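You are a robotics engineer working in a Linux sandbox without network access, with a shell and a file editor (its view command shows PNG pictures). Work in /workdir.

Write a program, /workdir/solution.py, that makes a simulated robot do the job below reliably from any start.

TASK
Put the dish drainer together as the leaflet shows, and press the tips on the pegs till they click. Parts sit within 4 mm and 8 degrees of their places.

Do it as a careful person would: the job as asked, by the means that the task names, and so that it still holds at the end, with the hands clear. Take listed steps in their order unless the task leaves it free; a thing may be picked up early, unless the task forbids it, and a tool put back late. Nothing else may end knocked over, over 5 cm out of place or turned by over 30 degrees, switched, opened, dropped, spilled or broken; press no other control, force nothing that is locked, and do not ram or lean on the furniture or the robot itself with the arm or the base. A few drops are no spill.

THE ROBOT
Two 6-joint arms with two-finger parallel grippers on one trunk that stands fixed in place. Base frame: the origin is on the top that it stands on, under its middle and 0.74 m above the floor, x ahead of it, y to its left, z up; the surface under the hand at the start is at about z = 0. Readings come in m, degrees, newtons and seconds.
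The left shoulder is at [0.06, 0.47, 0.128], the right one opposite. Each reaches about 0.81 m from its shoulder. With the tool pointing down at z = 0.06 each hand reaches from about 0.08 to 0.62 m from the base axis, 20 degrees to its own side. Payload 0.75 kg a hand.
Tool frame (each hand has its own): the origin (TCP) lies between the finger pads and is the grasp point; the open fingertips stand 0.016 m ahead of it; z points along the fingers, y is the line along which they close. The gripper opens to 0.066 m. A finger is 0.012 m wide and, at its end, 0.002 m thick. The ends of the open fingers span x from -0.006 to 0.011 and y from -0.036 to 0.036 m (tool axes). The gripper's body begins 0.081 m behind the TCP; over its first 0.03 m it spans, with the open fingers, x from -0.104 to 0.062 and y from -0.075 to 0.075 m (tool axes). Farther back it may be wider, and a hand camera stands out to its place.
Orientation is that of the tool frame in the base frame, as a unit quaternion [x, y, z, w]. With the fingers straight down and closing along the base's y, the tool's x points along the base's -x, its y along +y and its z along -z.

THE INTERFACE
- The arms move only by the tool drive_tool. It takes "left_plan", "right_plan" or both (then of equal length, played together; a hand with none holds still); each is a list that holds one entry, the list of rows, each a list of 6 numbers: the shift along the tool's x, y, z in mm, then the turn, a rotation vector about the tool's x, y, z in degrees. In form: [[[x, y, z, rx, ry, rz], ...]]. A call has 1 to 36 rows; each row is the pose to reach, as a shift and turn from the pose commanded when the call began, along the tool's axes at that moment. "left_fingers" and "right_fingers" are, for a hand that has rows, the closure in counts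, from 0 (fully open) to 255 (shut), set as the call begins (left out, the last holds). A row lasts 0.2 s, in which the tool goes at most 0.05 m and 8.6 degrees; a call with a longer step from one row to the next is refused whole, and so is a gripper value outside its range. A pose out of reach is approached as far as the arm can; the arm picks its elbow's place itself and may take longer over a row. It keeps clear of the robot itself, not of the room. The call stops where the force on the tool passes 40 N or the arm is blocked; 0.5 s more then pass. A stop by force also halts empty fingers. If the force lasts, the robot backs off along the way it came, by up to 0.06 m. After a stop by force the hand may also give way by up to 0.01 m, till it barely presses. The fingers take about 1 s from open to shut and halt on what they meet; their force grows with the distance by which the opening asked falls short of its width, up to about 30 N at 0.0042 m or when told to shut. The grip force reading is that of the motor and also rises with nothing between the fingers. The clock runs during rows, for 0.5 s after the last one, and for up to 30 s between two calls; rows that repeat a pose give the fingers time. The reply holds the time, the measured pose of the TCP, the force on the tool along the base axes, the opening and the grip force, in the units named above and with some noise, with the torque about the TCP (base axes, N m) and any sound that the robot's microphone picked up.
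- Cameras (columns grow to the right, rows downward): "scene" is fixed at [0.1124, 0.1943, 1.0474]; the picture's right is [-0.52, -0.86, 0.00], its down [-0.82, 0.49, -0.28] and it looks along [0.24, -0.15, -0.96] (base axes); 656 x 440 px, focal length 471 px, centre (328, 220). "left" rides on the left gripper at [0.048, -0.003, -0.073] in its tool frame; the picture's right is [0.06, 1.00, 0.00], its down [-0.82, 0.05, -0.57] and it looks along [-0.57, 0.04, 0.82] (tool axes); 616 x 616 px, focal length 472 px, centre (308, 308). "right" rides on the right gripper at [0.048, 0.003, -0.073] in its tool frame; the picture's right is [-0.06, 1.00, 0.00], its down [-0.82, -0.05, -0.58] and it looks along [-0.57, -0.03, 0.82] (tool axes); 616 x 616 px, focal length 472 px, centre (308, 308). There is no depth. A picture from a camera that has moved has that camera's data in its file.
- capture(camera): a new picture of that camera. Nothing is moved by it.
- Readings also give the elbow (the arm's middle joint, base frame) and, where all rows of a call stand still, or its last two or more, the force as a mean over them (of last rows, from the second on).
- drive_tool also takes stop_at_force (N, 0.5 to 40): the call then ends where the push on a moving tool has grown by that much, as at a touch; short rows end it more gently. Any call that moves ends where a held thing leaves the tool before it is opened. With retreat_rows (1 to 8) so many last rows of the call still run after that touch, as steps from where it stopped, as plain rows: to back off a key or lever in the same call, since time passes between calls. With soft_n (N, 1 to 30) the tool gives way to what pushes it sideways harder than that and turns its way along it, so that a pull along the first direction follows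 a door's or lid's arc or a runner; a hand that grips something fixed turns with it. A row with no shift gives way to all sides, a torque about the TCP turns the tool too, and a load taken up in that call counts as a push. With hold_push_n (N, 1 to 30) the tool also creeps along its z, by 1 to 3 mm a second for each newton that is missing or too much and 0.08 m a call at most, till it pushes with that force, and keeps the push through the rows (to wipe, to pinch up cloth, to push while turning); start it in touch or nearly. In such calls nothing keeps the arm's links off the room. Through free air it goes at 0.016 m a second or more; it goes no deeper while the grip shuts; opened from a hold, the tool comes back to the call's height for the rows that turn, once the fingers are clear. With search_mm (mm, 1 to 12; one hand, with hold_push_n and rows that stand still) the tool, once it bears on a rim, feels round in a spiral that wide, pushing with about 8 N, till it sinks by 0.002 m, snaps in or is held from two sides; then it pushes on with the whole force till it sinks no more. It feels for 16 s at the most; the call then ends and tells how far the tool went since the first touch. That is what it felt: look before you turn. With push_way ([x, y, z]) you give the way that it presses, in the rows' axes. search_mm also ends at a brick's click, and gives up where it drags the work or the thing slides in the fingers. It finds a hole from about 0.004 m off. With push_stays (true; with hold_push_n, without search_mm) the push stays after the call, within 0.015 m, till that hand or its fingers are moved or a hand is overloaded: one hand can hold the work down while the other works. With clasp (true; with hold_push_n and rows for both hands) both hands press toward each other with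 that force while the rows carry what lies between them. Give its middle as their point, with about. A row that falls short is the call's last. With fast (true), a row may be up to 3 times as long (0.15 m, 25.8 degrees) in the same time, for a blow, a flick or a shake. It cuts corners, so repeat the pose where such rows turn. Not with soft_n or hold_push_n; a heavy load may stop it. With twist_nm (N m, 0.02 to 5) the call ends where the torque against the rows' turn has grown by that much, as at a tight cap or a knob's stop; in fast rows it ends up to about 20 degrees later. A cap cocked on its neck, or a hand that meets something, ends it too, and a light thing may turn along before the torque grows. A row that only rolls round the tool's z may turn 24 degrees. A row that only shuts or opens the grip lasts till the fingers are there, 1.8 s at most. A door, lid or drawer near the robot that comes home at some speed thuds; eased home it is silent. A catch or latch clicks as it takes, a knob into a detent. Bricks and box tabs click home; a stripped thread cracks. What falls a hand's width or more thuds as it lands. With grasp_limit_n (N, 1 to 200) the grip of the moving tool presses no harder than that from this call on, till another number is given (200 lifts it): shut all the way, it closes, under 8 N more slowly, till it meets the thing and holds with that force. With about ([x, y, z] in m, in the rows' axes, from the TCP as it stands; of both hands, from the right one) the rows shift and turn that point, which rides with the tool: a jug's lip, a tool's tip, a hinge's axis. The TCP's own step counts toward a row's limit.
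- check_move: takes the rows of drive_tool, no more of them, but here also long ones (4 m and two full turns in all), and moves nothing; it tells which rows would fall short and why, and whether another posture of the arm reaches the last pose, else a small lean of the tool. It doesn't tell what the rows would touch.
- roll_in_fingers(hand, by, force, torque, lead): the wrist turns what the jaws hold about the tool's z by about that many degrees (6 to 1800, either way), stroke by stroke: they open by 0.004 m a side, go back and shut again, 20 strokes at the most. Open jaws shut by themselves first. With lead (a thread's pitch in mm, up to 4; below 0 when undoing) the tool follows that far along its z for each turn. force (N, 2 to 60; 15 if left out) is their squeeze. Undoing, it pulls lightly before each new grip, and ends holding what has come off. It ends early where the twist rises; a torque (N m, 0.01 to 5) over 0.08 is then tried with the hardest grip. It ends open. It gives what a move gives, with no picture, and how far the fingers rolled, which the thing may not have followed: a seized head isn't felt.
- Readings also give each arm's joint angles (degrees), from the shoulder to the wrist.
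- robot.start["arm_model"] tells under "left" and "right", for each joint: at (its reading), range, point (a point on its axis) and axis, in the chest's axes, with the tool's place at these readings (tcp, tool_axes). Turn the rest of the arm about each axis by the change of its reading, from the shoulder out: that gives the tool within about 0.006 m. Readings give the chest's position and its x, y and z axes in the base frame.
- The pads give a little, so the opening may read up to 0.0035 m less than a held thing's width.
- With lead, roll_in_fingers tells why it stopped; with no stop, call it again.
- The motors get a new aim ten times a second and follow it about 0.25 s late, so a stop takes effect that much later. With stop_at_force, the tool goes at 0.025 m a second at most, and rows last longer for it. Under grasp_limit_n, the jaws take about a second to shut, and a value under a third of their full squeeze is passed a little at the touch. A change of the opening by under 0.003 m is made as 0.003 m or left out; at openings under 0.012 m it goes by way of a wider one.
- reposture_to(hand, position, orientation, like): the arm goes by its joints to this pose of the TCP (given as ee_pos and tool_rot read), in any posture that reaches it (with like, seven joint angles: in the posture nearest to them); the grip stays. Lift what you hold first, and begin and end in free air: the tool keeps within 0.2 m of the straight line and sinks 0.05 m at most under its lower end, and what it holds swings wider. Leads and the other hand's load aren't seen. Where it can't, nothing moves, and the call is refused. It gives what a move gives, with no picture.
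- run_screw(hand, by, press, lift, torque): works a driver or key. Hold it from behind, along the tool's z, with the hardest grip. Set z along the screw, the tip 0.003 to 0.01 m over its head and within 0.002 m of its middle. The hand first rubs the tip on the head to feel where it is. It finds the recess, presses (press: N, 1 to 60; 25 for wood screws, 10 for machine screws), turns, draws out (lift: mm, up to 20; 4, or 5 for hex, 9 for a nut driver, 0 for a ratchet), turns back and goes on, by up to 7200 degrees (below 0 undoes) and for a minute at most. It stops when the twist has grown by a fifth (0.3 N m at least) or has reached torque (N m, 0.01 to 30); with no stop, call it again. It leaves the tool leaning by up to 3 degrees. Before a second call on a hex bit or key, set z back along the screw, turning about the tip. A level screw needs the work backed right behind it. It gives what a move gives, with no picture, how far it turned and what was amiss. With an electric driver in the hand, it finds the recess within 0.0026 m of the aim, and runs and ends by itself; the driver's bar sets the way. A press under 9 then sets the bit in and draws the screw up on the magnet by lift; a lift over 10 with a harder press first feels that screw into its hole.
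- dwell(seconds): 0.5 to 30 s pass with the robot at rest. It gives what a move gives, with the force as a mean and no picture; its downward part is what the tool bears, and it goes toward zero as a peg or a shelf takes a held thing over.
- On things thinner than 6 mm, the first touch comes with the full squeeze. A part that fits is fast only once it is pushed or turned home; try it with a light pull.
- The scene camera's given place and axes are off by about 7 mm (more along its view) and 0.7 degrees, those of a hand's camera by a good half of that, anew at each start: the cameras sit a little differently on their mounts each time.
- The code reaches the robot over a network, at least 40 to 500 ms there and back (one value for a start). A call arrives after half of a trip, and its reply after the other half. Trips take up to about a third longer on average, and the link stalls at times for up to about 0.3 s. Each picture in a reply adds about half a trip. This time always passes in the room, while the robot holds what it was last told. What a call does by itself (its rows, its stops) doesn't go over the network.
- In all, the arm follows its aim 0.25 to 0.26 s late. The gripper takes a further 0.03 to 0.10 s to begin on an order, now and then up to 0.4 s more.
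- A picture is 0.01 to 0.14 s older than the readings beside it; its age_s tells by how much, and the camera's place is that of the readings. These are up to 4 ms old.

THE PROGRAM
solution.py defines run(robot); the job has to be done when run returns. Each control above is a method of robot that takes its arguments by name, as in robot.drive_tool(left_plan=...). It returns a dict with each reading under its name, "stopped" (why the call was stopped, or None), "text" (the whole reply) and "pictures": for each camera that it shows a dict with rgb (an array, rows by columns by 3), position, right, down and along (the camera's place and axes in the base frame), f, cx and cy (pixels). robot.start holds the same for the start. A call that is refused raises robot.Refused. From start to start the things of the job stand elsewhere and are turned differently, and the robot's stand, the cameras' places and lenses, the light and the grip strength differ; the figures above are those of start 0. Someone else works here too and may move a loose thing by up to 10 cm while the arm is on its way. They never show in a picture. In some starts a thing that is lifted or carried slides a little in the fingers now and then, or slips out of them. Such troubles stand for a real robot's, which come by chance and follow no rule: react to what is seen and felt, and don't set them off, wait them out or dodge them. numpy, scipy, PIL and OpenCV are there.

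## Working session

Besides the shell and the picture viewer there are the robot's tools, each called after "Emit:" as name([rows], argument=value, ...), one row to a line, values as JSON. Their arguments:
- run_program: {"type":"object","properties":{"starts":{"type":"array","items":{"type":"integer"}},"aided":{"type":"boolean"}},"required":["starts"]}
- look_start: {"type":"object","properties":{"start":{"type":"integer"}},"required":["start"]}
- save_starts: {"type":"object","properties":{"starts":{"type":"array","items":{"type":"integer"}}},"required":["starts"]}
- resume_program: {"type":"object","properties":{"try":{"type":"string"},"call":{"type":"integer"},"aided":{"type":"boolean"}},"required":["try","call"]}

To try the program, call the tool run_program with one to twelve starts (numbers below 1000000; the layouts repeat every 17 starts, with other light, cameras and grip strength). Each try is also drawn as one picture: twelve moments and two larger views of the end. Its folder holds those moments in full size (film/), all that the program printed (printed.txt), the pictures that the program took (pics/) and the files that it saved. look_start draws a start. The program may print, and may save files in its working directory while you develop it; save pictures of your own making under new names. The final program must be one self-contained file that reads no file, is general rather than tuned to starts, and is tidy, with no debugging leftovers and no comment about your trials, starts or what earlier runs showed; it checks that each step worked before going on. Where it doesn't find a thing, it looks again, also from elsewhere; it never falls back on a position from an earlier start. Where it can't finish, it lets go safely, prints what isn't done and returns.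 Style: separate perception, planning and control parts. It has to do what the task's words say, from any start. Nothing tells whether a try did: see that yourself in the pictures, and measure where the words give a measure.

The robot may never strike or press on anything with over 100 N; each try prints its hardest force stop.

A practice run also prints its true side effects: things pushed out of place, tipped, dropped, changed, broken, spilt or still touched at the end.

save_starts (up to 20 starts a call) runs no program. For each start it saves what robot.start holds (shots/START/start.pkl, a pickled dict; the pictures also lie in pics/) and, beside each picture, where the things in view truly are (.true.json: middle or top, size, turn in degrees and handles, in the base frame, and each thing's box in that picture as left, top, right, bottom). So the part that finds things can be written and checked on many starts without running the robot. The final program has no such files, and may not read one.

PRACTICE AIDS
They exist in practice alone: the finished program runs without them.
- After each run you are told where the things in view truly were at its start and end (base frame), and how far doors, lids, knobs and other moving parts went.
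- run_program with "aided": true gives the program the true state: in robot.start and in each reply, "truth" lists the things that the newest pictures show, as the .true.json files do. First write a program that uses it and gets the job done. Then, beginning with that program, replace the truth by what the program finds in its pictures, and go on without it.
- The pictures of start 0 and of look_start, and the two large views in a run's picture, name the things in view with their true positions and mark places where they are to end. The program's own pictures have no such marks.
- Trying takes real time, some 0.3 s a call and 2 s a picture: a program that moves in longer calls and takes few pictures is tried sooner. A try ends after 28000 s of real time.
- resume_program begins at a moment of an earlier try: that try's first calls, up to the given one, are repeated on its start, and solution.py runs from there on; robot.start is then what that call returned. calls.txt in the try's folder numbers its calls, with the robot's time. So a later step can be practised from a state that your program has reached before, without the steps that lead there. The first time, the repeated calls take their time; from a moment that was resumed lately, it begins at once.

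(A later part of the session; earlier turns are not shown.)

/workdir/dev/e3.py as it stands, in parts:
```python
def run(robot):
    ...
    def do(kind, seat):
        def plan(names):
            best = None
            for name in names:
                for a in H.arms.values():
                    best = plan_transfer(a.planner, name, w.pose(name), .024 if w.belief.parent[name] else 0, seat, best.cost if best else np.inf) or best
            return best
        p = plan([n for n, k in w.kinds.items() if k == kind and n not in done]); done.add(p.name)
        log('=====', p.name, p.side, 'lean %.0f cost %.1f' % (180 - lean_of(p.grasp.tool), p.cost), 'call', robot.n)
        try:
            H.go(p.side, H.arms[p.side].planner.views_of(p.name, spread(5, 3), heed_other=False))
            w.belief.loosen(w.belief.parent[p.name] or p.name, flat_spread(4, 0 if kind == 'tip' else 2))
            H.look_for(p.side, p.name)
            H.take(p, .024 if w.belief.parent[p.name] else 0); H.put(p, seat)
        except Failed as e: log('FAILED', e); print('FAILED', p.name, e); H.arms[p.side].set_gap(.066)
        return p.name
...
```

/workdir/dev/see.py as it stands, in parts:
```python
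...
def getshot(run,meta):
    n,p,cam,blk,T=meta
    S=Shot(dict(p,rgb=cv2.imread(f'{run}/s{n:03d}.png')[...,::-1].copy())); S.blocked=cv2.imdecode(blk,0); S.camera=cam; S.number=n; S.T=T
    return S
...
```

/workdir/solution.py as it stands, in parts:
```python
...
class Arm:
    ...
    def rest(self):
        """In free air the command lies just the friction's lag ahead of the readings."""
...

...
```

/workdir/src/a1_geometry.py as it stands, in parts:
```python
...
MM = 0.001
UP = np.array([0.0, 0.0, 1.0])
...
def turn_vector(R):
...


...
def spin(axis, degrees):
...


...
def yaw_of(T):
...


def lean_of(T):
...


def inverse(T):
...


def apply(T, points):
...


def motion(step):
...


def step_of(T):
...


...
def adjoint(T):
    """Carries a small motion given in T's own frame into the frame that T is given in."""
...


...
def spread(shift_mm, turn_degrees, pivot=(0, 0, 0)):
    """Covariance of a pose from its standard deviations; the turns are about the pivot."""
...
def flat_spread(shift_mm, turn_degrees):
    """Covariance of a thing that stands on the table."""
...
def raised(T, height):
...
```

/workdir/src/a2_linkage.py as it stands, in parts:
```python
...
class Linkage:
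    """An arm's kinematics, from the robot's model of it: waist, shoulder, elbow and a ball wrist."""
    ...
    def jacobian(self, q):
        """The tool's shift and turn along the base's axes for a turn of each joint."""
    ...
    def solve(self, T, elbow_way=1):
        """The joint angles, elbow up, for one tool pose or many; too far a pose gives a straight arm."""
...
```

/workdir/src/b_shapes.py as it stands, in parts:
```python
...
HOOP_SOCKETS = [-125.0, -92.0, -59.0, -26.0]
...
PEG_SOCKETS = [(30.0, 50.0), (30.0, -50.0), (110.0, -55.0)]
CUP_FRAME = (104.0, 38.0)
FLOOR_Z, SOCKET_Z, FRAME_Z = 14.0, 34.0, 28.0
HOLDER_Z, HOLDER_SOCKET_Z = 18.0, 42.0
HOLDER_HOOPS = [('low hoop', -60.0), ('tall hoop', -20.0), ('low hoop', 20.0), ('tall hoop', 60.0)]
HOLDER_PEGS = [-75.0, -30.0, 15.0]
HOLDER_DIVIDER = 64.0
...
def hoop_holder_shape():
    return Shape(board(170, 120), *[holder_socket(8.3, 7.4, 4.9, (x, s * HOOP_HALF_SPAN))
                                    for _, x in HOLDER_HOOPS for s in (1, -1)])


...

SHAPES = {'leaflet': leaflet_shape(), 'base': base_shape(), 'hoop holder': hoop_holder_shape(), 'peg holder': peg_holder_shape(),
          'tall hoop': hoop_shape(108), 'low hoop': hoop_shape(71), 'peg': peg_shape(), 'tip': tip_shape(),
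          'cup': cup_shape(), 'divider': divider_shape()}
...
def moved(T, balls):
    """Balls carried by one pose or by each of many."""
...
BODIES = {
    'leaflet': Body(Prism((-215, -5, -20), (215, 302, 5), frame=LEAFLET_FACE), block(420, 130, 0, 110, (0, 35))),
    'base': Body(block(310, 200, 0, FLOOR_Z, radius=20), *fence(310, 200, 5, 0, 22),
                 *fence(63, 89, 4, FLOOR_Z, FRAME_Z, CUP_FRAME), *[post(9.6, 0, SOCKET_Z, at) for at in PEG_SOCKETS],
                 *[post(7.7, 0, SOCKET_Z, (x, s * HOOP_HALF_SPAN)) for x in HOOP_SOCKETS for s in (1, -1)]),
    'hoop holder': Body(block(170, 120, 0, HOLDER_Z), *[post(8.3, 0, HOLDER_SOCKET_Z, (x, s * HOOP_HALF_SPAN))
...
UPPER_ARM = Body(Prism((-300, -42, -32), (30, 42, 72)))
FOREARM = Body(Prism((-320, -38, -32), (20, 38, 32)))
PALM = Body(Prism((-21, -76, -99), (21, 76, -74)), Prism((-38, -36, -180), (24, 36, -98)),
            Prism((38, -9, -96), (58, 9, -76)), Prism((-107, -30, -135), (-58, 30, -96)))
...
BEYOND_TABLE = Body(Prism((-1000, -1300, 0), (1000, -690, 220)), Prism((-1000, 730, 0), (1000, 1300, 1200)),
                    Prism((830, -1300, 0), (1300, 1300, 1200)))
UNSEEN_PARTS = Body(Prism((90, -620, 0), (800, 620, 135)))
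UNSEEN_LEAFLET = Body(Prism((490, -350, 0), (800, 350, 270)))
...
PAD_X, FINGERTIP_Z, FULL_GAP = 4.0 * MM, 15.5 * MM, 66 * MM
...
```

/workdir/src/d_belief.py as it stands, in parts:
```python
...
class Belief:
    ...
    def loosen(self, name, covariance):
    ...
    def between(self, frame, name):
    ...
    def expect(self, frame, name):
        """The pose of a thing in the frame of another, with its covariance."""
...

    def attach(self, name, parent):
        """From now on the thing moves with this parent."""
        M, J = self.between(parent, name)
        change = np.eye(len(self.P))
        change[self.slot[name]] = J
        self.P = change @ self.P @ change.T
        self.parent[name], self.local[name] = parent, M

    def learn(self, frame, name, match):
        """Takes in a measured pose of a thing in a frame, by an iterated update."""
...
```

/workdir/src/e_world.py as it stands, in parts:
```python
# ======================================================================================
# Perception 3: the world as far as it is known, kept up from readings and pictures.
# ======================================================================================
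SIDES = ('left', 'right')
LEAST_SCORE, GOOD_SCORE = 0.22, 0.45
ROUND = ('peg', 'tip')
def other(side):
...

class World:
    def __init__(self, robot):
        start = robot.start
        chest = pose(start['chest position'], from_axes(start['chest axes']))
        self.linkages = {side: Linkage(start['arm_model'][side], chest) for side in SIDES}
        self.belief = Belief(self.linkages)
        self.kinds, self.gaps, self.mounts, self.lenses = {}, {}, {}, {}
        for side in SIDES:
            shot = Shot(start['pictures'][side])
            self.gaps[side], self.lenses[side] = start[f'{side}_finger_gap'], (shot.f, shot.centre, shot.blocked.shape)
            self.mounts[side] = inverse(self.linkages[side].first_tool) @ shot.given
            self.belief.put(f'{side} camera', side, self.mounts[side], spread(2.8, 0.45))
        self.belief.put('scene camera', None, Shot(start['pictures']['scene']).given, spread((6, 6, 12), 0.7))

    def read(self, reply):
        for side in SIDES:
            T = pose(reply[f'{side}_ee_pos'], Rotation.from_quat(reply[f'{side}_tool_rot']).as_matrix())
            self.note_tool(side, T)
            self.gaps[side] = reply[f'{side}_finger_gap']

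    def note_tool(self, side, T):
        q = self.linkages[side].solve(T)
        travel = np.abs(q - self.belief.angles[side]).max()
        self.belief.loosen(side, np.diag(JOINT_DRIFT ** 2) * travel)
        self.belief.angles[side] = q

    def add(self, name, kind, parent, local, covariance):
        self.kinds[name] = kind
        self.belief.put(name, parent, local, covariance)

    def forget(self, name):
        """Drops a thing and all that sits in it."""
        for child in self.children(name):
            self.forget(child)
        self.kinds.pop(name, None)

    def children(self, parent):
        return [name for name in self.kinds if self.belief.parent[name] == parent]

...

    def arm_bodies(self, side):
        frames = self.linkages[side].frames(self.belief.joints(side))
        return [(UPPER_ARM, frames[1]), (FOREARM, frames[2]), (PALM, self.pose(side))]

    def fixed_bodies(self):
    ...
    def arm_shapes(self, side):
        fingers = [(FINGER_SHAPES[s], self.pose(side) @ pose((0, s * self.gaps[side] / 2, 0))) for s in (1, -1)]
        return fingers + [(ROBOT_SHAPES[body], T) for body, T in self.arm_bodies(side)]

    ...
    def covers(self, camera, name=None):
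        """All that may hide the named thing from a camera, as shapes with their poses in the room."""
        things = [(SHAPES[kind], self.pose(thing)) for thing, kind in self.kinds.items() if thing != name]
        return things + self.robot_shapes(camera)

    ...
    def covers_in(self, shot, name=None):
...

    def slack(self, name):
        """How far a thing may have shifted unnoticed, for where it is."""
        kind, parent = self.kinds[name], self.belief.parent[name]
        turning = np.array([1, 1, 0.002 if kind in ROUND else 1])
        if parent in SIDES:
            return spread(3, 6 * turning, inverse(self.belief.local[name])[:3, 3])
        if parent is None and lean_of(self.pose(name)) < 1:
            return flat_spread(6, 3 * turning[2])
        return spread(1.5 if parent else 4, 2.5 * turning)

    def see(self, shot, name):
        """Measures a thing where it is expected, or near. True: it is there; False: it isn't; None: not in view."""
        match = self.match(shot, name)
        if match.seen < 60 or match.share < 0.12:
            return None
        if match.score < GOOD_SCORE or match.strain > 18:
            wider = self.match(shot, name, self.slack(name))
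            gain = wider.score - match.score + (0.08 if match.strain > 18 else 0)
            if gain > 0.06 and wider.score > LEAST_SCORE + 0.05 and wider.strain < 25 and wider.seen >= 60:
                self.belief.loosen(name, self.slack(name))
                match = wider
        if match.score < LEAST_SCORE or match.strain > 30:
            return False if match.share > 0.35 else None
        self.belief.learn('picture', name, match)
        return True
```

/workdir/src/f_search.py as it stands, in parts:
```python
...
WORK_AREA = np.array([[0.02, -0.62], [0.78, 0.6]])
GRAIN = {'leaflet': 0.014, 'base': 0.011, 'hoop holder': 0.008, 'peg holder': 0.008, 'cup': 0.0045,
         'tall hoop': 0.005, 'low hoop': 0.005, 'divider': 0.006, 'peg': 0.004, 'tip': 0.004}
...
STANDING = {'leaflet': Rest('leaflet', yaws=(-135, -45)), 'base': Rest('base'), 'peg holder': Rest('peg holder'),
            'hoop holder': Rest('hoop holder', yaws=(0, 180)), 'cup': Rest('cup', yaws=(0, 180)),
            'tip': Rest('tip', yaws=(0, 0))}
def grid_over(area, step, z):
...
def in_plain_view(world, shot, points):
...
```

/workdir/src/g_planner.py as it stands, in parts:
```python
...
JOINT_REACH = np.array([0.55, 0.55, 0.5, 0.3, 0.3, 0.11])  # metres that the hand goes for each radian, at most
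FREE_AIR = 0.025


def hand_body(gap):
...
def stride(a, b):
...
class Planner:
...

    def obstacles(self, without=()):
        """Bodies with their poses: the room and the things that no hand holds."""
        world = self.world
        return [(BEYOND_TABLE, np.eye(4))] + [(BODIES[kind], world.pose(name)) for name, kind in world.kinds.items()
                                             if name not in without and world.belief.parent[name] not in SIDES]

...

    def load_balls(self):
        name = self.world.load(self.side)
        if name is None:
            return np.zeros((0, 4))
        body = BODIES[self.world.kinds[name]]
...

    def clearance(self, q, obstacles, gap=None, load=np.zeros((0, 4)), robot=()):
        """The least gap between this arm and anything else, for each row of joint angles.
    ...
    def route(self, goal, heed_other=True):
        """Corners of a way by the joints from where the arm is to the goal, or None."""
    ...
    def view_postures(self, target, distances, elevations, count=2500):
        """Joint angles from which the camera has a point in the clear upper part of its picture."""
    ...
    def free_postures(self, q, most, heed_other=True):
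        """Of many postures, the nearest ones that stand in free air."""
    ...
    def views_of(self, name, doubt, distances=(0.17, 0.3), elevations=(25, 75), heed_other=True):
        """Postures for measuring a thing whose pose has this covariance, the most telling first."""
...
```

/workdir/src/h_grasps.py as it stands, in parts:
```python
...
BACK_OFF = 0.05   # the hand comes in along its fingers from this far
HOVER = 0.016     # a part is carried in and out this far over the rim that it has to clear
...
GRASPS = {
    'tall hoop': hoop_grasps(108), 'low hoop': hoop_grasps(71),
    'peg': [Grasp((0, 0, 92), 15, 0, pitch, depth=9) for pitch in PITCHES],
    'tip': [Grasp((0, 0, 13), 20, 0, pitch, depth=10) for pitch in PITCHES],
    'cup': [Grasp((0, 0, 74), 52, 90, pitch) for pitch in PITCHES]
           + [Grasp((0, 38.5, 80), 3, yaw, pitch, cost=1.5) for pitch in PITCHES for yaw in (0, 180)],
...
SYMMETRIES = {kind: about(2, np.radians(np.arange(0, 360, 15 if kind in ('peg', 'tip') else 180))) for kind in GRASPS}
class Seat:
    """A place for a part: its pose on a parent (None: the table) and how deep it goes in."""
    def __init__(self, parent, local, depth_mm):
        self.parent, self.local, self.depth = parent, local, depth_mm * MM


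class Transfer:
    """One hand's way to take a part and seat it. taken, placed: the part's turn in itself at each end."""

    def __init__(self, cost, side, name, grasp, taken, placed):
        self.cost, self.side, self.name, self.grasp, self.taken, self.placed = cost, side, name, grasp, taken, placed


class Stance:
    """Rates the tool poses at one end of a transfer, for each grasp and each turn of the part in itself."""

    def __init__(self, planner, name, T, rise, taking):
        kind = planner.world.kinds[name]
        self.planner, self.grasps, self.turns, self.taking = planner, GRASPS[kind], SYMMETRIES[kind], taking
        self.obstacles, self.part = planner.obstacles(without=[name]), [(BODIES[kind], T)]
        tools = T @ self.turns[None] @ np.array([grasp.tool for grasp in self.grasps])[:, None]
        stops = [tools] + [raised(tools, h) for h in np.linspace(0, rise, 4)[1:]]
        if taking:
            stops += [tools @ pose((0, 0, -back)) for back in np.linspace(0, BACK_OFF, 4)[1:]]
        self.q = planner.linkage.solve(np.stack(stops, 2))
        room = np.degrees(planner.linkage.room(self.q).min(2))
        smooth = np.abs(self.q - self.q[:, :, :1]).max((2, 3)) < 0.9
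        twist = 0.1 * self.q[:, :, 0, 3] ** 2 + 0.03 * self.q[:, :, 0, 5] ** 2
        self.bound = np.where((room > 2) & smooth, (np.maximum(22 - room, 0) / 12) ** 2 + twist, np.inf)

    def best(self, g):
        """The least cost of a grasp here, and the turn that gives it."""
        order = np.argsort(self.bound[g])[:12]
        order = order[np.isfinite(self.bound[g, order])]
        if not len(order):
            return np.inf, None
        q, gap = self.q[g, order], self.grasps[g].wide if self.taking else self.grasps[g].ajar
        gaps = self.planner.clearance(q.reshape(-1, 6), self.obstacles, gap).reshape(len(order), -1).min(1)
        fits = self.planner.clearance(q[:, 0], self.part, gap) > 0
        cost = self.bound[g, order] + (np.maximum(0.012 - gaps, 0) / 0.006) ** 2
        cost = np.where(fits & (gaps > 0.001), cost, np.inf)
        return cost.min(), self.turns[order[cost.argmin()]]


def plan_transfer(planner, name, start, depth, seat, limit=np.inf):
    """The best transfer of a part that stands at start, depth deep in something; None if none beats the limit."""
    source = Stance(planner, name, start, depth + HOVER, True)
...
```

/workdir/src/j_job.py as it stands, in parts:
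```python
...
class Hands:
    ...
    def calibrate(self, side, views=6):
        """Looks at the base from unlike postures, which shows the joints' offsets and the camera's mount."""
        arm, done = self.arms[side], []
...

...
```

```bash
cd /workdir; mkdir -p old && cp src/*.py old/ && git init -q . 2>/dev/null; 
python - <<'EOF'
import re
p='src/d_belief.py'; s=open(p).read()
s=s.replace('''    def attach(self, name, parent):
        """From now on the thing moves with this parent."""
        M, J = self.between(parent, name)
        change = np.eye(len(self.P))
        change[self.slot[name]] = J
        self.P = change @ self.P @ change.T
        self.parent[name], self.local[name] = parent, M
''','''    def attach(self, name, parent, turned=np.eye(4)):
        """From now on the thing moves with this parent."""
        M, J = self.between(parent, name)
        change = np.eye(len(self.P))
        change[self.slot[name]] = adjoint(inverse(turned)) @ J
        self.P = change @ self.P @ change.T
        self.parent[name], self.local[name] = parent, M @ turned
''')
open(p,'w').write(s)

p='src/e_world.py'; s=open(p).read()
s=s.replace('''class World:
    def __init__''','''class World:
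    """kinds: what each named thing is. lost: the things whose place isn't known, with all that sits in them."""

    def __init__''')
s=s.replace('''spread((6, 6, 12), 0.7))

''','''spread((6, 6, 12), 0.7))
        self.claims = {side: [] for side in SIDES}
        self.take_stock()

    def take_stock(self):
        for kind in ('base', 'leaflet', 'hoop holder', 'peg holder', 'cup'):
            self.add(kind, kind, None, np.eye(4), flat_spread(30, 10))
        for k in range(len(HOLDER_PEGS)):
            self.add(f'tip {k + 1}', 'tip', None, np.eye(4), flat_spread(30, 0))
        self.lost, self.ever_found = set(self.kinds), set()
        for k, x in enumerate(HOLDER_HOOPS):
            self.add(f'hoop {k + 1}', 'tall hoop', 'hoop holder', pose((x * MM, 0, HOLDER_Z * MM)), spread(0.4, (0.3, 1.2, 0.3)))
        for k, x in enumerate(HOLDER_PEGS):
            self.add(f'peg {k + 1}', 'peg', 'peg holder', pose((x * MM, 0, HOLDER_Z * MM)), spread(0.4, (1, 1, 0.01)))
        self.add('divider', 'divider', 'peg holder', pose((HOLDER_DIVIDER * MM, 0, HOLDER_Z * MM)),
                 spread((1.5, 0.5, 0.5), (1.5, 0.5, 0.5)))

''',1)
a=s.index('    def forget'); b=s.index('    def children')
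s=s[:a]+'''    def chain(self, name):
        """The thing after all that it sits in."""
        parent = self.belief.parent[name]
        return (self.chain(parent) if parent in self.kinds else []) + [name]

    def known(self):
        return [name for name in self.kinds if self.lost.isdisjoint(self.chain(name))]

'''+s[b:]
s=s.replace('''    def arm_bodies(self, side):
        frames = self.linkages[side].frames(self.belief.joints(side))
        return [(UPPER_ARM, frames[1]), (FOREARM, frames[2]), (PALM, self.pose(side))]
''','''    def arm_bodies(self, side, q):
        frames = self.linkages[side].frames(q)
        return [(UPPER_ARM, frames[1]), (FOREARM, frames[2]), (PALM, frames[-1] @ Linkage.FLANGE)]
''')
s=s.replace("for body, T in self.arm_bodies(side)]","for body, T in self.arm_bodies(side, self.belief.joints(side))]")
s=s.replace("things = [(SHAPES[kind], self.pose(thing)) for thing, kind in self.kinds.items() if thing != name]","things = [(SHAPES[self.kinds[thing]], self.pose(thing)) for thing in self.known() if thing != name]")
a=s.index('    def see(')
s=s[:a]+'''    def see(self, shot, name, least=LEAST_SCORE):
        """Measures a thing where it is expected, or near. Gives its score: 0 if it isn't there, None if out of view."""
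        match = self.match(shot, name)
        if match.seen < 60 or match.share < 0.12:
            return None
        if match.score < GOOD_SCORE or match.strain > 18:
            wider = self.match(shot, name, self.slack(name))
            gain = wider.score - match.score + (0.08 if match.strain > 18 else 0)
            if gain > 0.06 and wider.score > least + 0.05 and wider.strain < 25 and wider.seen >= 60:
                self.belief.loosen(name, self.slack(name))
                match = wider
        if match.score < least or match.strain > 30:
            return 0.0 if match.share > 0.35 else None
        self.belief.learn('picture', name, match)
        return match.score

    def see_chain(self, shot, name):
        """Measures what a thing sits in, then the thing."""
        return [self.see(shot, thing) for thing in self.chain(name)][-1]

    def choose_way_round(self, shot, name):
        """Of a thing that looks much the same from both ends, takes the way round that fits better."""
        before = self.match(shot, name).score
        self.belief.attach(name, None, spin('z', 180))
        if self.match(shot, name).score < before:
            self.belief.attach(name, None, spin('z', 180))

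    def tallness(self, shot, hoop):
        """How much better a hoop fits as a tall one than as a low one."""
        M, covariance = self.belief.expect('picture', hoop)
        covers = self.covers_in(shot, hoop)
        tall, low = (locate(shot, SHAPES[kind], M, covariance, covers).score for kind in ('tall hoop', 'low hoop'))
        return tall - low
'''
open(p,'w').write(s)

p='src/b_shapes.py'; s=open(p).read()
s=s.replace("HOLDER_HOOPS = [('low hoop', -60.0), ('tall hoop', -20.0), ('low hoop', 20.0), ('tall hoop', 60.0)]","HOLDER_HOOPS = [-60.0, -20.0, 20.0, 60.0]")
s=s.replace("for _, x in HOLDER_HOOPS","for x in HOLDER_HOOPS")
open(p,'w').write(s)

p='src/f_search.py'; s=open(p).read()
s+='''

def overlaps(world, kind, T):
    """Whether a thing at this pose would take the room of a known one."""
    balls = BODIES[kind].balls()
    return any(BODIES[world.kinds[name]].gaps(moved(inverse(world.pose(name)) @ T, balls)).min() < -0.005
               for name in world.known())


def spot(world, shot, name, ruled_out=()):
    """Searches a picture for a lost thing, and puts it where it is likeliest. True if there is such a place."""
    kind, before = world.kinds[name], world.pose(name)
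    for match, T in sightings(world, shot, STANDING[kind]):
        if match.score < HINT_SCORE or match.share < 0.35 or overlaps(world, kind, T):
            continue
        if any(np.linalg.norm(T[:3, 3] - place) < 0.03 for place in ruled_out):
            continue
        world.add(name, kind, None, T, flat_spread(30, 0 if kind in ROUND else 10))
        world.belief.learn('picture', name, match)
        if kind == 'hoop holder' and T[:3, 0] @ before[:3, 0] < 0:
            world.belief.attach(name, None, spin('z', 180))
        world.lost.remove(name)
        return True
    return False
'''
s=s.replace("GRAIN = {","HINT_SCORE = 0.32\nGRAIN = {")
open(p,'w').write(s)

p='src/g_planner.py'; s=open(p).read()
a=s.index('    def obstacles('); b=s.index('    def load_balls')
s=s[:a]+'''    def obstacles(self, without=None):
        """Bodies with their poses: the room, where lost things may stand, and the things that no hand holds."""
        world = self.world
        unseen = {UNSEEN[world.kinds[name]] for name in world.lost if world.kinds[name] in UNSEEN}
        return [(body, np.eye(4)) for body in (BEYOND_TABLE, *unseen)] + [
            (BODIES[world.kinds[name]], world.pose(name)) for name in world.known()
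            if name != without and world.belief.parent[name] not in SIDES]

    def other_arm(self):
        """The other arm with its hand and load, as it stands and in the postures that it has claimed."""
        world, side = self.world, other(self.side)
        bodies, load = [], world.load(side)
        for q in [world.belief.joints(side), *world.claims[side]]:
            tool = world.linkages[side].tool(q)
            bodies += world.arm_bodies(side, q) + [(hand_body(world.gaps[side]), tool)]
            if load:
                bodies.append((BODIES[world.kinds[load]], tool @ world.belief.local[load]))
        return bodies

'''+s[b:]
s=s.replace("FREE_AIR = 0.025\n","FREE_AIR = 0.025\nUNSEEN = {'leaflet': UNSEEN_LEAFLET, **dict.fromkeys(('base', 'hoop holder', 'peg holder', 'cup'), UNSEEN_PARTS)}\n")
open(p,'w').write(s)

p='src/h_grasps.py'; s=open(p).read()
a=s.index('class Transfer:')
s=s[:a]+'''class Transfer:
    """One hand's way to take a part that it can then seat. turned: the part's turn in itself under the grasp."""

    def __init__(self, cost, side, name, grasp, turned, seat):
        self.cost, self.side, self.name, self.grasp, self.turned, self.seat = cost, side, name, grasp, turned, seat


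class Stance:
    """Rates the tool poses at one end of a transfer, for each grasp and each turn of the part in itself."""

    def __init__(self, planner, name, grasps, T, depth, taking):
        kind = planner.world.kinds[name]
        self.planner, self.grasps, self.turns, self.taking = planner, grasps, SYMMETRIES[kind], taking
        self.obstacles, self.part = planner.obstacles(without=name), [(BODIES[kind], T)]
        tools = T @ self.turns[None] @ np.array([grasp.tool for grasp in grasps])[:, None]
        self.q = planner.linkage.solve(np.stack(stations(tools, depth), 2))
        room = np.degrees(planner.linkage.room(self.q).min(2))
        smooth = np.abs(self.q - self.q[:, :, :1]).max((2, 3)) < 0.9
        twist = 0.1 * self.q[:, :, 0, 3] ** 2 + 0.03 * self.q[:, :, 0, 5] ** 2
        self.bound = np.where((room > 2) & smooth, (np.maximum(22 - room, 0) / 12) ** 2 + twist, np.inf)

    def best(self, g):
        """The least cost of a grasp here, and the turn that gives it."""
        order = np.argsort(self.bound[g])[:12]
        order = order[np.isfinite(self.bound[g, order])]
        if not len(order):
            return np.inf, None
        q, gap = self.q[g, order], self.grasps[g].wide if self.taking else self.grasps[g].ajar
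        gaps = self.planner.clearance(q.reshape(-1, 6), self.obstacles, gap).reshape(len(order), -1).min(1)
        fits = self.planner.clearance(q[:, 0], self.part, gap) > 0
        cost = self.bound[g, order] + (np.maximum(0.012 - gaps, 0) / 0.006) ** 2
        cost = np.where(fits & (gaps > 0.001), cost, np.inf)
        return cost.min(), self.turns[order[cost.argmin()]]


def stations(tool, depth):
    """Poses on the two ways to and from a grasp: straight up with the part, and along the fingers without it."""
    return ([raised(tool, height) for height in np.linspace(0, depth + HOVER, 4)]
            + [tool @ pose((0, 0, -back)) for back in np.linspace(0, BACK_OFF, 4)[1:]])


def plan_transfer(planner, name, start, depth, seat, limit=np.inf):
    """The best transfer of a part that stands at start, depth deep in something; None if none beats the limit."""
    grasps = GRASPS[planner.world.kinds[name]]
    source = Stance(planner, name, grasps, start, depth, True)
    target = Stance(planner, name, grasps, seat.pose(planner.world), seat.depth, False)
    own = np.array([grasp.cost for grasp in grasps])
    bounds, best = own + source.bound.min(1) + target.bound.min(1), None
    for g in np.argsort(bounds):
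        if bounds[g] >= limit:
            break
        cost = own[g] + target.best(g)[0]
        if cost + source.bound[g].min() < limit:
            more, turned = source.best(g)
            if cost + more < limit:
                limit = cost + more
                best = Transfer(limit, planner.side, name, grasps[g], turned, seat)
    return best


def plan_seating(planner, grasp, seat):
    """The cost and the best turn in itself for seating the part as it really lies in the hand."""
    name, held = planner.world.load(planner.side), copy.copy(grasp)
    held.tool = inverse(planner.world.belief.local[name])
    return Stance(planner, name, [held], seat.pose(planner.world), seat.depth, False).best(0)
'''
s=s.replace('''        self.parent, self.local, self.depth = parent, local, depth_mm * MM
''','''        self.parent, self.local, self.depth = parent, local, depth_mm * MM

    def pose(self, world):
        return world.pose(self.parent) @ self.local
''')
open(p,'w').write(s)
EOF
cat > src/i_arm.py <<'EOF'


# ======================================================================================
# Control 1: one arm. Postures are true joint angles; offsets, sag and friction are made up for here.
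# ======================================================================================

FRICTION = np.radians([0.2, 0.53, 0.45, 0.14, 0.18, 0.3])  # how far each joint trails its aim
STIFFNESS = np.array([300.0, 300.0, 165.0, 60.0, 60.0, 30.0])  # N m for each radian
FIRST_DROOP = np.radians([0, -1.0, -0.6, 0, 0, 0])


class Failed(Exception):
    """A step didn't work out; the message says what was seen or felt."""


class Arm:
    """aim: the commanded joint angles. droop: how far they have to lie from the readings to bear the arm."""

    def __init__(self, robot, world, side):
        self.robot, self.world, self.side = robot, world, side
        self.linkage, self.planner = world.linkages[side], Planner(world, side)
        self.reply, self.droop = robot.start, FIRST_DROOP.copy()
        self.lose_aim()

    @property
    def joints(self):
        return self.world.belief.joints(self.side)

    @property
    def tool(self):
        return self.world.pose(self.side)

    @property
    def gap(self):
        return self.world.gaps[self.side]

    def lose_aim(self):
        self.aim, self.aim_is_sure = self.world.belief.angles[self.side] + self.droop, False

    def call(self, control, **arguments):
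        try:
            self.reply = control(**arguments)
        except self.robot.Refused as refusal:
            raise Failed(f'the {self.side} arm refused a move: {refusal}') from None
        self.world.read(self.reply)
        if self.reply['stopped'] or 'out of reach' in self.reply['text']:
            self.lose_aim()
            raise Failed(f'the {self.side} arm stopped: {self.reply["stopped"] or "out of reach"}')

    def restate_aim(self):
        """Rows count from the commanded pose, which no reading gives; this sets it outright."""
        T = self.linkage.tool(self.aim)
        self.call(self.robot.reposture_to, hand=self.side, position=T[:3, 3].tolist(),
                  orientation=Rotation.from_matrix(T[:3, :3]).as_quat().tolist(),
                  like=list(self.reply[f'{self.side}_joint angles']))
        self.aim_is_sure = True

    def send(self, aims, **options):
        """Takes the command through these joint angles, with rows in between where a step is too long."""
        fine = [self.aim]
        for aim in aims:
            step = step_of(inverse(self.linkage.tool(fine[-1])) @ self.linkage.tool(aim))
            count = int(max(np.linalg.norm(step[:3]) / 0.042, np.linalg.norm(step[3:]) / np.radians(7.2))) + 1
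            fine.extend(np.linspace(fine[-1], aim, count + 1)[1:])
        for k in range(1, len(fine), 20):
            back = inverse(self.linkage.tool(self.aim))
            steps = np.array([step_of(back @ T) for T in self.linkage.tool(np.array(fine[k:k + 20]))])
            rows = np.c_[steps[:, :3] / MM, np.degrees(steps[:, 3:])].round(3).tolist()
            self.aim = fine[k:k + 20][-1]
            self.call(self.robot.drive_tool, **{f'{self.side}_plan': [rows]}, **options)

    def aim_for(self, q):
        return q - self.world.belief.offsets[self.side] + self.droop

    def follow(self, path, touching=False):
        """Goes through postures, one for each row. A move through free air shows the droop anew."""
        start, way, aims = self.joints, np.zeros(6), []
        for last, q in zip([start, *path], path):
            way = np.clip(way + (q - last) / np.radians(0.04), -1, 1)
            aims.append(self.aim_for(q) + FRICTION * way)
        self.send(aims + aims[-1:])
        MOVES.append((self.side, touching, len(path), start, np.array(path[-1]), self.joints, way, self.droop.copy(), self.world.load(self.side)))  # dev
        if not touching:
            shown = self.aim - FRICTION * way - self.world.belief.angles[self.side]
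            trust = np.minimum(0.5 + stride(start, path[-1]) / 0.1, 1) * (np.abs(way) == 1)
            self.droop += trust * (shown - self.droop)

    def leg(self, a, b, pace):
        """Rows from one posture to another by the joints, easing in and out."""
        T = self.linkage.tool(np.linspace(a, b, 21))
        length = np.linalg.norm(np.diff(T[:, :3, 3], axis=0), axis=1).max() * 20
        angle = np.linalg.norm(turn_vector(T[1:, :3, :3] @ T[:-1, :3, :3].transpose(0, 2, 1)), axis=1).max() * 20
        cruise = max(length / 0.036, angle / np.radians(6.6), 1e-6) / pace
        count = int(np.ceil(cruise)) + (2 if cruise > 2 else 0)
        speed = np.minimum(1, np.minimum(np.arange(count) + 1, count - np.arange(count)) / 2)
        return list(a + (b - a) * (np.cumsum(speed) / speed.sum())[:, None])

    def travel(self, corners):
        corners, pace = [self.joints, *corners], 0.8 if self.world.load(self.side) else 1.0
        self.follow([q for a, b in zip(corners, corners[1:]) for q in self.leg(a, b, pace)])
        if not self.aim_is_sure:
            self.restate_aim()

    def line(self, start, goal, step):
        """Postures along the straight line between two poses of the tool."""
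        change = step_of(inverse(start) @ goal)
        count = int(np.ceil(max(np.linalg.norm(change[:3]) / step, np.linalg.norm(change[3:]) / np.radians(3), 1e-6)))
        return list(self.linkage.solve(np.array([start @ motion(change * (k + 1) / count) for k in range(count)])))

    def slide(self, goal, step=0.01, touching=False):
        self.follow(self.line(self.tool, goal, step), touching)

    def miss(self, goal, point=(0, 0, 0)):
        return apply(self.tool, point) - apply(goal, point)

    def settle(self, goal, tolerance, point=(0, 0, 0), tries=5):
        """Corrects until a point that rides with the tool is where the goal pose has it."""
        for _ in range(tries):
            twist = turn_vector(goal[:3, :3] @ self.tool[:3, :3].T)
            if np.linalg.norm(self.miss(goal, point) * [1, 1, 0.6]) < tolerance and np.linalg.norm(twist) < 0.015:
                return
            change = self.linkage.solve(goal) - self.joints
            change[np.abs(change) * JOINT_REACH < 0.35 * tolerance] = 0
            self.follow([self.joints + change])

    def push(self, goal, force):
        """Holds the tool at a pose with this force (base axes) on what it touches."""
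        q = self.linkage.solve(goal)
        wind = self.linkage.jacobian(q)[:3].T @ force / STIFFNESS
        self.send([self.aim_for(q) + wind + FRICTION * np.tanh(wind / FRICTION)] * 2)

    def set_gap(self, gap):
        counts = int(np.clip(round(255 * (1 - gap / FULL_GAP)), 0, 255))
        self.send([self.aim] * 2, **{f'{self.side}_fingers': counts})
EOF
cat > src/j_scout.py <<'EOF'


# ======================================================================================
# Control 2: the two arms together, and looking for things with them.
# ======================================================================================

PARKED = np.radians([0, -100, 85, 0, 90, 0])
SURE_SCORE = 0.33


class Crew:
    """Moves the arms without getting in each other's way, and takes the pictures."""

    def __init__(self, robot, world):
        self.robot, self.world = robot, world
        self.arms = {side: Arm(robot, world, side) for side in SIDES}

    def look(self, camera):
        return self.world.develop(camera, self.robot.capture(camera=camera)['pictures'][camera])

    def may_shift(self, side):
        return not self.world.claims[side]

    def go(self, side, postures):
        """Moves to the first of the postures that has a free way; the other arm makes room if it must and may."""
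        arm = self.arms[side]
        for goal in postures[:4]:
            corners = arm.planner.route(goal)
            if corners is None and self.may_shift(other(side)) and arm.planner.route(goal, False) is not None:
                self.park(other(side))
                corners = arm.planner.route(goal)
            if corners is not None:
                arm.travel(corners)
                return True
        return False

    def park(self, side):
        arm = self.arms[side]
        outward = np.radians([25 if side == 'left' else -25, 0, 0, 0, 0, 0])
        for goal in (PARKED, PARKED + outward):
            corners = arm.planner.route(goal) if stride(arm.joints, goal) > 0.05 else []
            if corners is not None:
                return arm.travel(corners) if corners else None

    def claim(self, side, tools):
        """Clears the other arm out of these poses of a tool, and keeps it out."""
        arm = self.arms[side]
        q = arm.linkage.solve(np.array(tools))
        if arm.planner.clearance(q, [], robot=arm.planner.other_arm()).min() < arm.planner.clearance(q, []).min():
            self.park(other(side))
        self.world.claims[side] = list(q)

    def free_sides(self, point):
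        """The hands that can be sent to look at a point, the nearer first."""
        return sorted((side for side in SIDES if self.may_shift(side)), key=lambda side: (
            self.world.load(side) is not None, np.linalg.norm(self.world.linkages[side].shoulder - point)))

    def view(self, side, name, doubt, **ranges):
        """A picture of a thing from a telling place, or None."""
        postures = self.arms[side].planner.views_of(name, doubt, heed_other=not self.may_shift(other(side)), **ranges)
        return self.look(side) if self.go(side, postures) else None


class Scout:
    """Finds the things, and finds them again when they have been moved."""

    def __init__(self, crew):
        self.crew, self.world = crew, crew.world

    def survey(self):
        world, crew = self.world, self.crew
        for side in SIDES:
            crew.park(side)
        shot = crew.look('scene')
        hinted = [name for name in world.kinds if name in world.lost and spot(world, shot, name)]
        self.confirm('base', hinted)
        for side in SIDES:
            self.calibrate(side)
        for name in [name for name in world.kinds if world.belief.parent[name] is None and name != 'base']:
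            if name != 'leaflet' or name not in hinted:
                self.confirm(name, hinted)
        self.sort_hoops()

    def confirm(self, name, hinted):
        if name not in hinted:
            self.find(name)
        elif not self.check(name):
            self.find(name, [self.world.pose(name)[:3, 3]])

    def check(self, name):
        """Looks at a thing from near by. True if it is there."""
        world = self.world
        reach, scores = SHAPES[world.kinds[name]].reach, []
        for side in self.crew.free_sides(world.pose(name)[:3, 3]) * 2:
            shot = self.crew.view(side, name, spread(5, 3), distances=(0.2 + 0.6 * reach, 0.3 + 0.6 * reach),
                                  elevations=(40, 80))
            if shot is not None:
                if name in ('base', 'peg holder') and name not in world.ever_found:
                    world.choose_way_round(shot, name)
                scores.append(world.see(shot, name, SURE_SCORE - 0.06 * len(scores)))
                if scores[-1]:
                    world.ever_found.add(name)
                    return True
                if scores.count(0.0) == 2:
                    break
        return False

    def calibrate(self, side, views=5):
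        """Looks at the base from unlike postures, which shows the joints' offsets and the camera's mount."""
        arm, done = self.crew.arms[side], []
        for _ in range(views):
            q = arm.planner.view_postures(self.world.pose('base')[:3, 3], (0.25, 0.36), (40, 85))
            q = np.reshape(arm.planner.free_postures(q, 200, heed_other=False), (-1, 6))
            novelty = np.min([np.linalg.norm((q - p) * [1, 1, 1, 1, 1, 0.6], axis=1) for p in done]
                             + [np.full(len(q), 1.3)], 0)
            if self.crew.go(side, q[np.argsort(stride(arm.joints, q) - 2 * novelty)]):
                done.append(arm.joints)
                if self.world.see(self.crew.look(side), 'base', SURE_SCORE) == 0 and not self.check('base'):
                    self.find('base')

    def sort_hoops(self):
        """Tells the tall hoops from the low ones."""
        world = self.world
        tallness = dict.fromkeys(world.children('hoop holder'), 0.0)
        for side in self.crew.free_sides(world.pose('hoop holder')[:3, 3])[:1] * 4:
            shot = self.crew.view(side, 'hoop 2', spread(5, 3), distances=(0.26, 0.36), elevations=(30, 60))
            if shot is not None and world.see(shot, 'hoop holder'):
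                for hoop in tallness:
                    tallness[hoop] += world.tallness(shot, hoop)
                hoops = sorted(tallness, key=tallness.get)
                world.kinds.update(zip(hoops, ['low hoop'] * 2 + ['tall hoop'] * 2))
                note('tallness', tallness)  # dev
                if tallness[hoops[2]] - tallness[hoops[1]] > 0.2:
                    return
        if 'low hoop' not in world.kinds.values():
            raise Failed("the tall hoops couldn't be told from the low ones")

    def find(self, name, ruled_out=()):
        """Looks for a thing that isn't where it was thought to be: from above, then all over with the hands."""
        world, ruled_out = self.world, list(ruled_out)
        last_place = world.pose(name)[:3, 3] if name in world.ever_found else np.r_[WORK_AREA.mean(0), 0]
        world.lost.add(name)
        for shot in self.search_shots(last_place):
            if spot(world, shot, name, ruled_out):
                if self.check(name):
                    return
                ruled_out.append(world.pose(name)[:3, 3])
                world.lost.add(name)
        raise Failed(f"the {world.kinds[name]} wasn't found")

    def search_shots(self, centre):
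        """Pictures that cover more and more of the table, round a centre first."""
        crew = self.crew
        yield crew.look('scene')
        for side in crew.free_sides(centre):
            crew.park(side)
        yield crew.look('scene')
        cells = grid_over(WORK_AREA, 0.04, 0.01)
        worth = 1 / (0.15 + np.linalg.norm(cells - centre, axis=1)) ** 2
        for _ in range(24):
            target = cells[worth.argmax()]
            worth[np.linalg.norm(cells - target, axis=1) < 0.06] *= 0.5
            for side in crew.free_sides(target):
                planner = crew.arms[side].planner
                postures = planner.free_postures(planner.view_postures(target, (0.28, 0.42), (45, 88)), 30, False)
                if crew.go(side, planner.random.permutation(postures)):
                    shot = crew.look(side)
                    near = np.linalg.norm(cells - self.world.pose('picture')[:3, 3], axis=1) < 0.55
                    worth[near & in_plain_view(self.world, shot, cells)] *= 0.15
                    yield shot
                    break

    def review(self):
        """Checks from above that all stands where it did, and finds what doesn't."""
        world, shot = self.world, self.crew.look('scene')
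        loose = [name for name in world.known() if world.belief.parent[name] is None]
        matches = {name: world.match(shot, name, flat_spread(2, 1)) for name in loose}
        for name in [name for name in world.kinds if name in world.lost]:
            self.find(name)
        for name, match in matches.items():
            if match.share > 0.6 and match.score < 0.25:
                world.belief.loosen(name, world.slack(name))
                if not self.check(name):
                    self.find(name)
EOF
cat > src/k_handle.py <<'EOF'


# ======================================================================================
# Control 3: taking a part, and fitting it into its seat.
# ======================================================================================

class Missing(Failed):
    """A thing isn't where it was thought to be."""

    def __init__(self, name):
        super().__init__(f"the {name} isn't where it was")
        self.name = name


class Errand:
    """One part's way through one hand."""

    def __init__(self, crew, plan):
        self.crew, self.world, self.belief = crew, crew.world, crew.world.belief
        self.name, self.grasp, self.turned, self.seat = plan.name, plan.grasp, plan.turned, plan.seat
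        self.side, self.arm, self.kind = plan.side, crew.arms[plan.side], crew.world.kinds[plan.name]

    # Taking

    def grasp_pose(self, back=0.0):
        return self.world.pose(self.name) @ self.turned @ self.grasp.tool @ pose((0, 0, -back))

    def take(self, depth):
        arm, world, name = self.arm, self.world, self.name
        planned = self.grasp_pose()
        self.crew.claim(self.side, stations(planned, depth)[::3])
        arm.set_gap(self.grasp.wide)
        if not self.crew.go(self.side, [arm.linkage.solve(self.grasp_pose(BACK_OFF))]):
            raise Failed(f'there is no free way to the {name}')
        root = world.chain(name)[0]
        self.belief.loosen(root, world.slack(root) / 4)
        if not world.see_chain(self.crew.look(self.side), name):
            raise Missing(name)
        if np.linalg.norm(self.grasp_pose()[:3, 3] - planned[:3, 3]) > 0.015:
            raise Failed(f'the {name} has been shifted')
        arm.slide(self.grasp_pose(0.028), 0.012)
        arm.settle(self.grasp_pose(0.028), 0.002)
        arm.slide(self.grasp_pose(), 0.008)
        show('at', arm, self.grasp_pose())  # dev
        if np.linalg.norm(arm.miss(self.grasp_pose())) > 0.007:
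            raise Failed(f'the fingers met something on their way to the {name}')
        arm.settle(self.grasp_pose(), 0.0015, tries=2)
        arm.set_gap(0)
        show('closed', arm, self.grasp_pose())  # dev
        if not self.holds():
            raise Missing(name)
        self.belief.attach(name, self.side)
        self.belief.loosen(name, spread(1.2, 2 * world.freedom(name), apply(self.turned, self.grasp.point)))
        arm.slide(raised(arm.tool, depth + HOVER), 0.008)
        self.look_at_load()

    def holds(self):
        return max(1.2 * MM, self.grasp.width - 7 * MM) < self.arm.gap < self.grasp.width + 6 * MM

    def look_at_load(self):
        if not self.holds():
            raise Failed(f'the {self.name} has left the fingers')
        self.world.see(self.crew.look(self.side), self.name)

    # Fitting

    def over_seat(self, height, aside=(0, 0)):
        """The tool's pose that has the part's foot this high over its seat."""
        return pose((*aside, height)) @ self.seat.pose(self.world) @ self.turned @ inverse(self.belief.local[self.name])

    @property
    def foot(self):
        return self.belief.local[self.name][:3, 3]

    @property
    def height(self):
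        return self.arm.miss(self.over_seat(0), self.foot)[2]

    def carry(self):
        """Brings the part over its seat."""
        cost, turned = plan_seating(self.arm.planner, self.grasp, self.seat)
        if not np.isfinite(cost):
            raise Failed(f"the {self.name} can't be seated as it lies in the fingers")
        self.turned = turned
        self.crew.claim(self.side, stations(self.over_seat(0), self.seat.depth)[::3])
        if not self.crew.go(self.side, [self.arm.linkage.solve(self.over_seat(self.seat.depth + HOVER))]):
            raise Failed(f'there is no free way for the {self.name}')
        if not self.holds():
            raise Failed(f'the {self.name} has left the fingers')

    def measure(self, camera_moves):
        """Measures the part against its seat: with its own hand's camera, and with the other's from the side."""
        world, watcher = self.world, other(self.side)
        chain = world.chain(self.seat.parent)
        self.belief.loosen(self.name, world.slack(self.name) / 9)
        self.belief.loosen(chain[0], world.slack(chain[0]) / 16)
        scores = {name: [] for name in chain + [self.name]}
        for camera in (self.side, watcher):
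            if camera == watcher and camera_moves:
                doubt = self.belief.expect(self.seat.parent, self.name)[1]
                shot = self.crew.view(watcher, self.name, doubt, elevations=(20, 55))
            else:
                shot = self.crew.look(camera)
            for name in scores if shot is not None else ():
                scores[name].append(world.see(shot, name))
        note('  rel sd', np.sqrt(np.diag(self.belief.expect(self.seat.parent, self.name)[1]))[:3] * 1000, scores)  # dev
        for name, seen in scores.items():
            if not any(seen) and (0.0 in seen or name == self.name):
                raise Missing(name)

    def enter(self):
        """Lowers the part lightly until it is felt to be in its seat's mouth."""
        arm, rim = self.arm, self.seat.depth
        for attempt in range(6):
            if attempt % 2 == 0:
                arm.slide(self.over_seat(rim + 0.01), 0.006)
                self.measure(camera_moves=attempt != 2)
            arm.slide(self.over_seat(rim + 0.003), 0.004)
            arm.settle(self.over_seat(rim + 0.003), 0.0009, self.foot)
            show('over', arm, self.over_seat(rim), self.foot)  # dev
            arm.slide(self.over_seat(rim - 0.007), 0.0025, touching=True)
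            show('tap', arm, self.over_seat(rim), self.foot)  # dev
            for radius in (0.0015, 0.003):
                if self.height > rim - 0.0038:
                    self.wiggle(rim - 0.007, radius)
                    show('wiggle', arm, self.over_seat(rim), self.foot)  # dev
            if self.height < rim - 0.0038:
                return
        arm.slide(self.over_seat(rim + HOVER), 0.006)
        raise Failed(f"the {self.name} doesn't go into its seat")

    def wiggle(self, height, radius):
        ring = [radius * np.array([np.cos(a), np.sin(a)]) for a in np.linspace(0, 2 * np.pi, 8)]
        tools = [self.over_seat(height, aside) for aside in ring + [(0, 0)]]
        self.arm.follow(list(self.arm.linkage.solve(np.array(tools))), touching=True)

    def lower(self):
        """Goes on down in short steps, and stops where the part doesn't follow."""
        while self.height > 0.0015:
            before = self.height
            target = max(before - 0.02, -0.003)
            self.arm.slide(self.over_seat(target), 0.005, touching=True)
            show('down', self.arm, self.over_seat(0), self.foot)  # dev
            if self.height > max(target + 0.005, 0.002):
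                self.wiggle(max(self.height - 0.008, -0.004), 0.0015)
                show('wiggle', self.arm, self.over_seat(0), self.foot)  # dev
            if self.height > before - 0.001:
                return

    def press(self):
        """Pushes straight down, harder and harder, until the click."""
        arm, drift = self.arm, np.zeros(2)
        for force in range(4, 44, 4):
            arm.push(self.over_seat(self.height, -drift), -force * UP)
            show('press %d' % force, arm, self.over_seat(0), self.foot)  # dev
            if any(sound in arm.reply['text'] for sound in ('snap', 'click')):
                break
            drift += 0.5 * arm.miss(self.over_seat(0), self.foot)[:2]
        else:
            force = None
        arm.follow([arm.joints], touching=True)
        return force is not None

    def release(self):
        arm, seat, name = self.arm, self.seat, self.name
        arm.set_gap(self.grasp.ajar)
        show('open', arm, self.over_seat(0), self.foot)  # dev
        doubt = spread((1, 1, 3), 2 * self.world.freedom(name))
        self.world.add(name, self.kind, seat.parent, seat.local @ self.turned, doubt)
        arm.slide(arm.tool @ pose((0, 0, -BACK_OFF)))

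    def put(self):
        self.carry()
        self.enter()
        if self.kind == 'tip':
            clicked = self.press()
            note('clicked', clicked)  # dev
        else:
            self.lower()
        self.release()
EOF
cat > src/l_job.py <<'EOF'


# ======================================================================================
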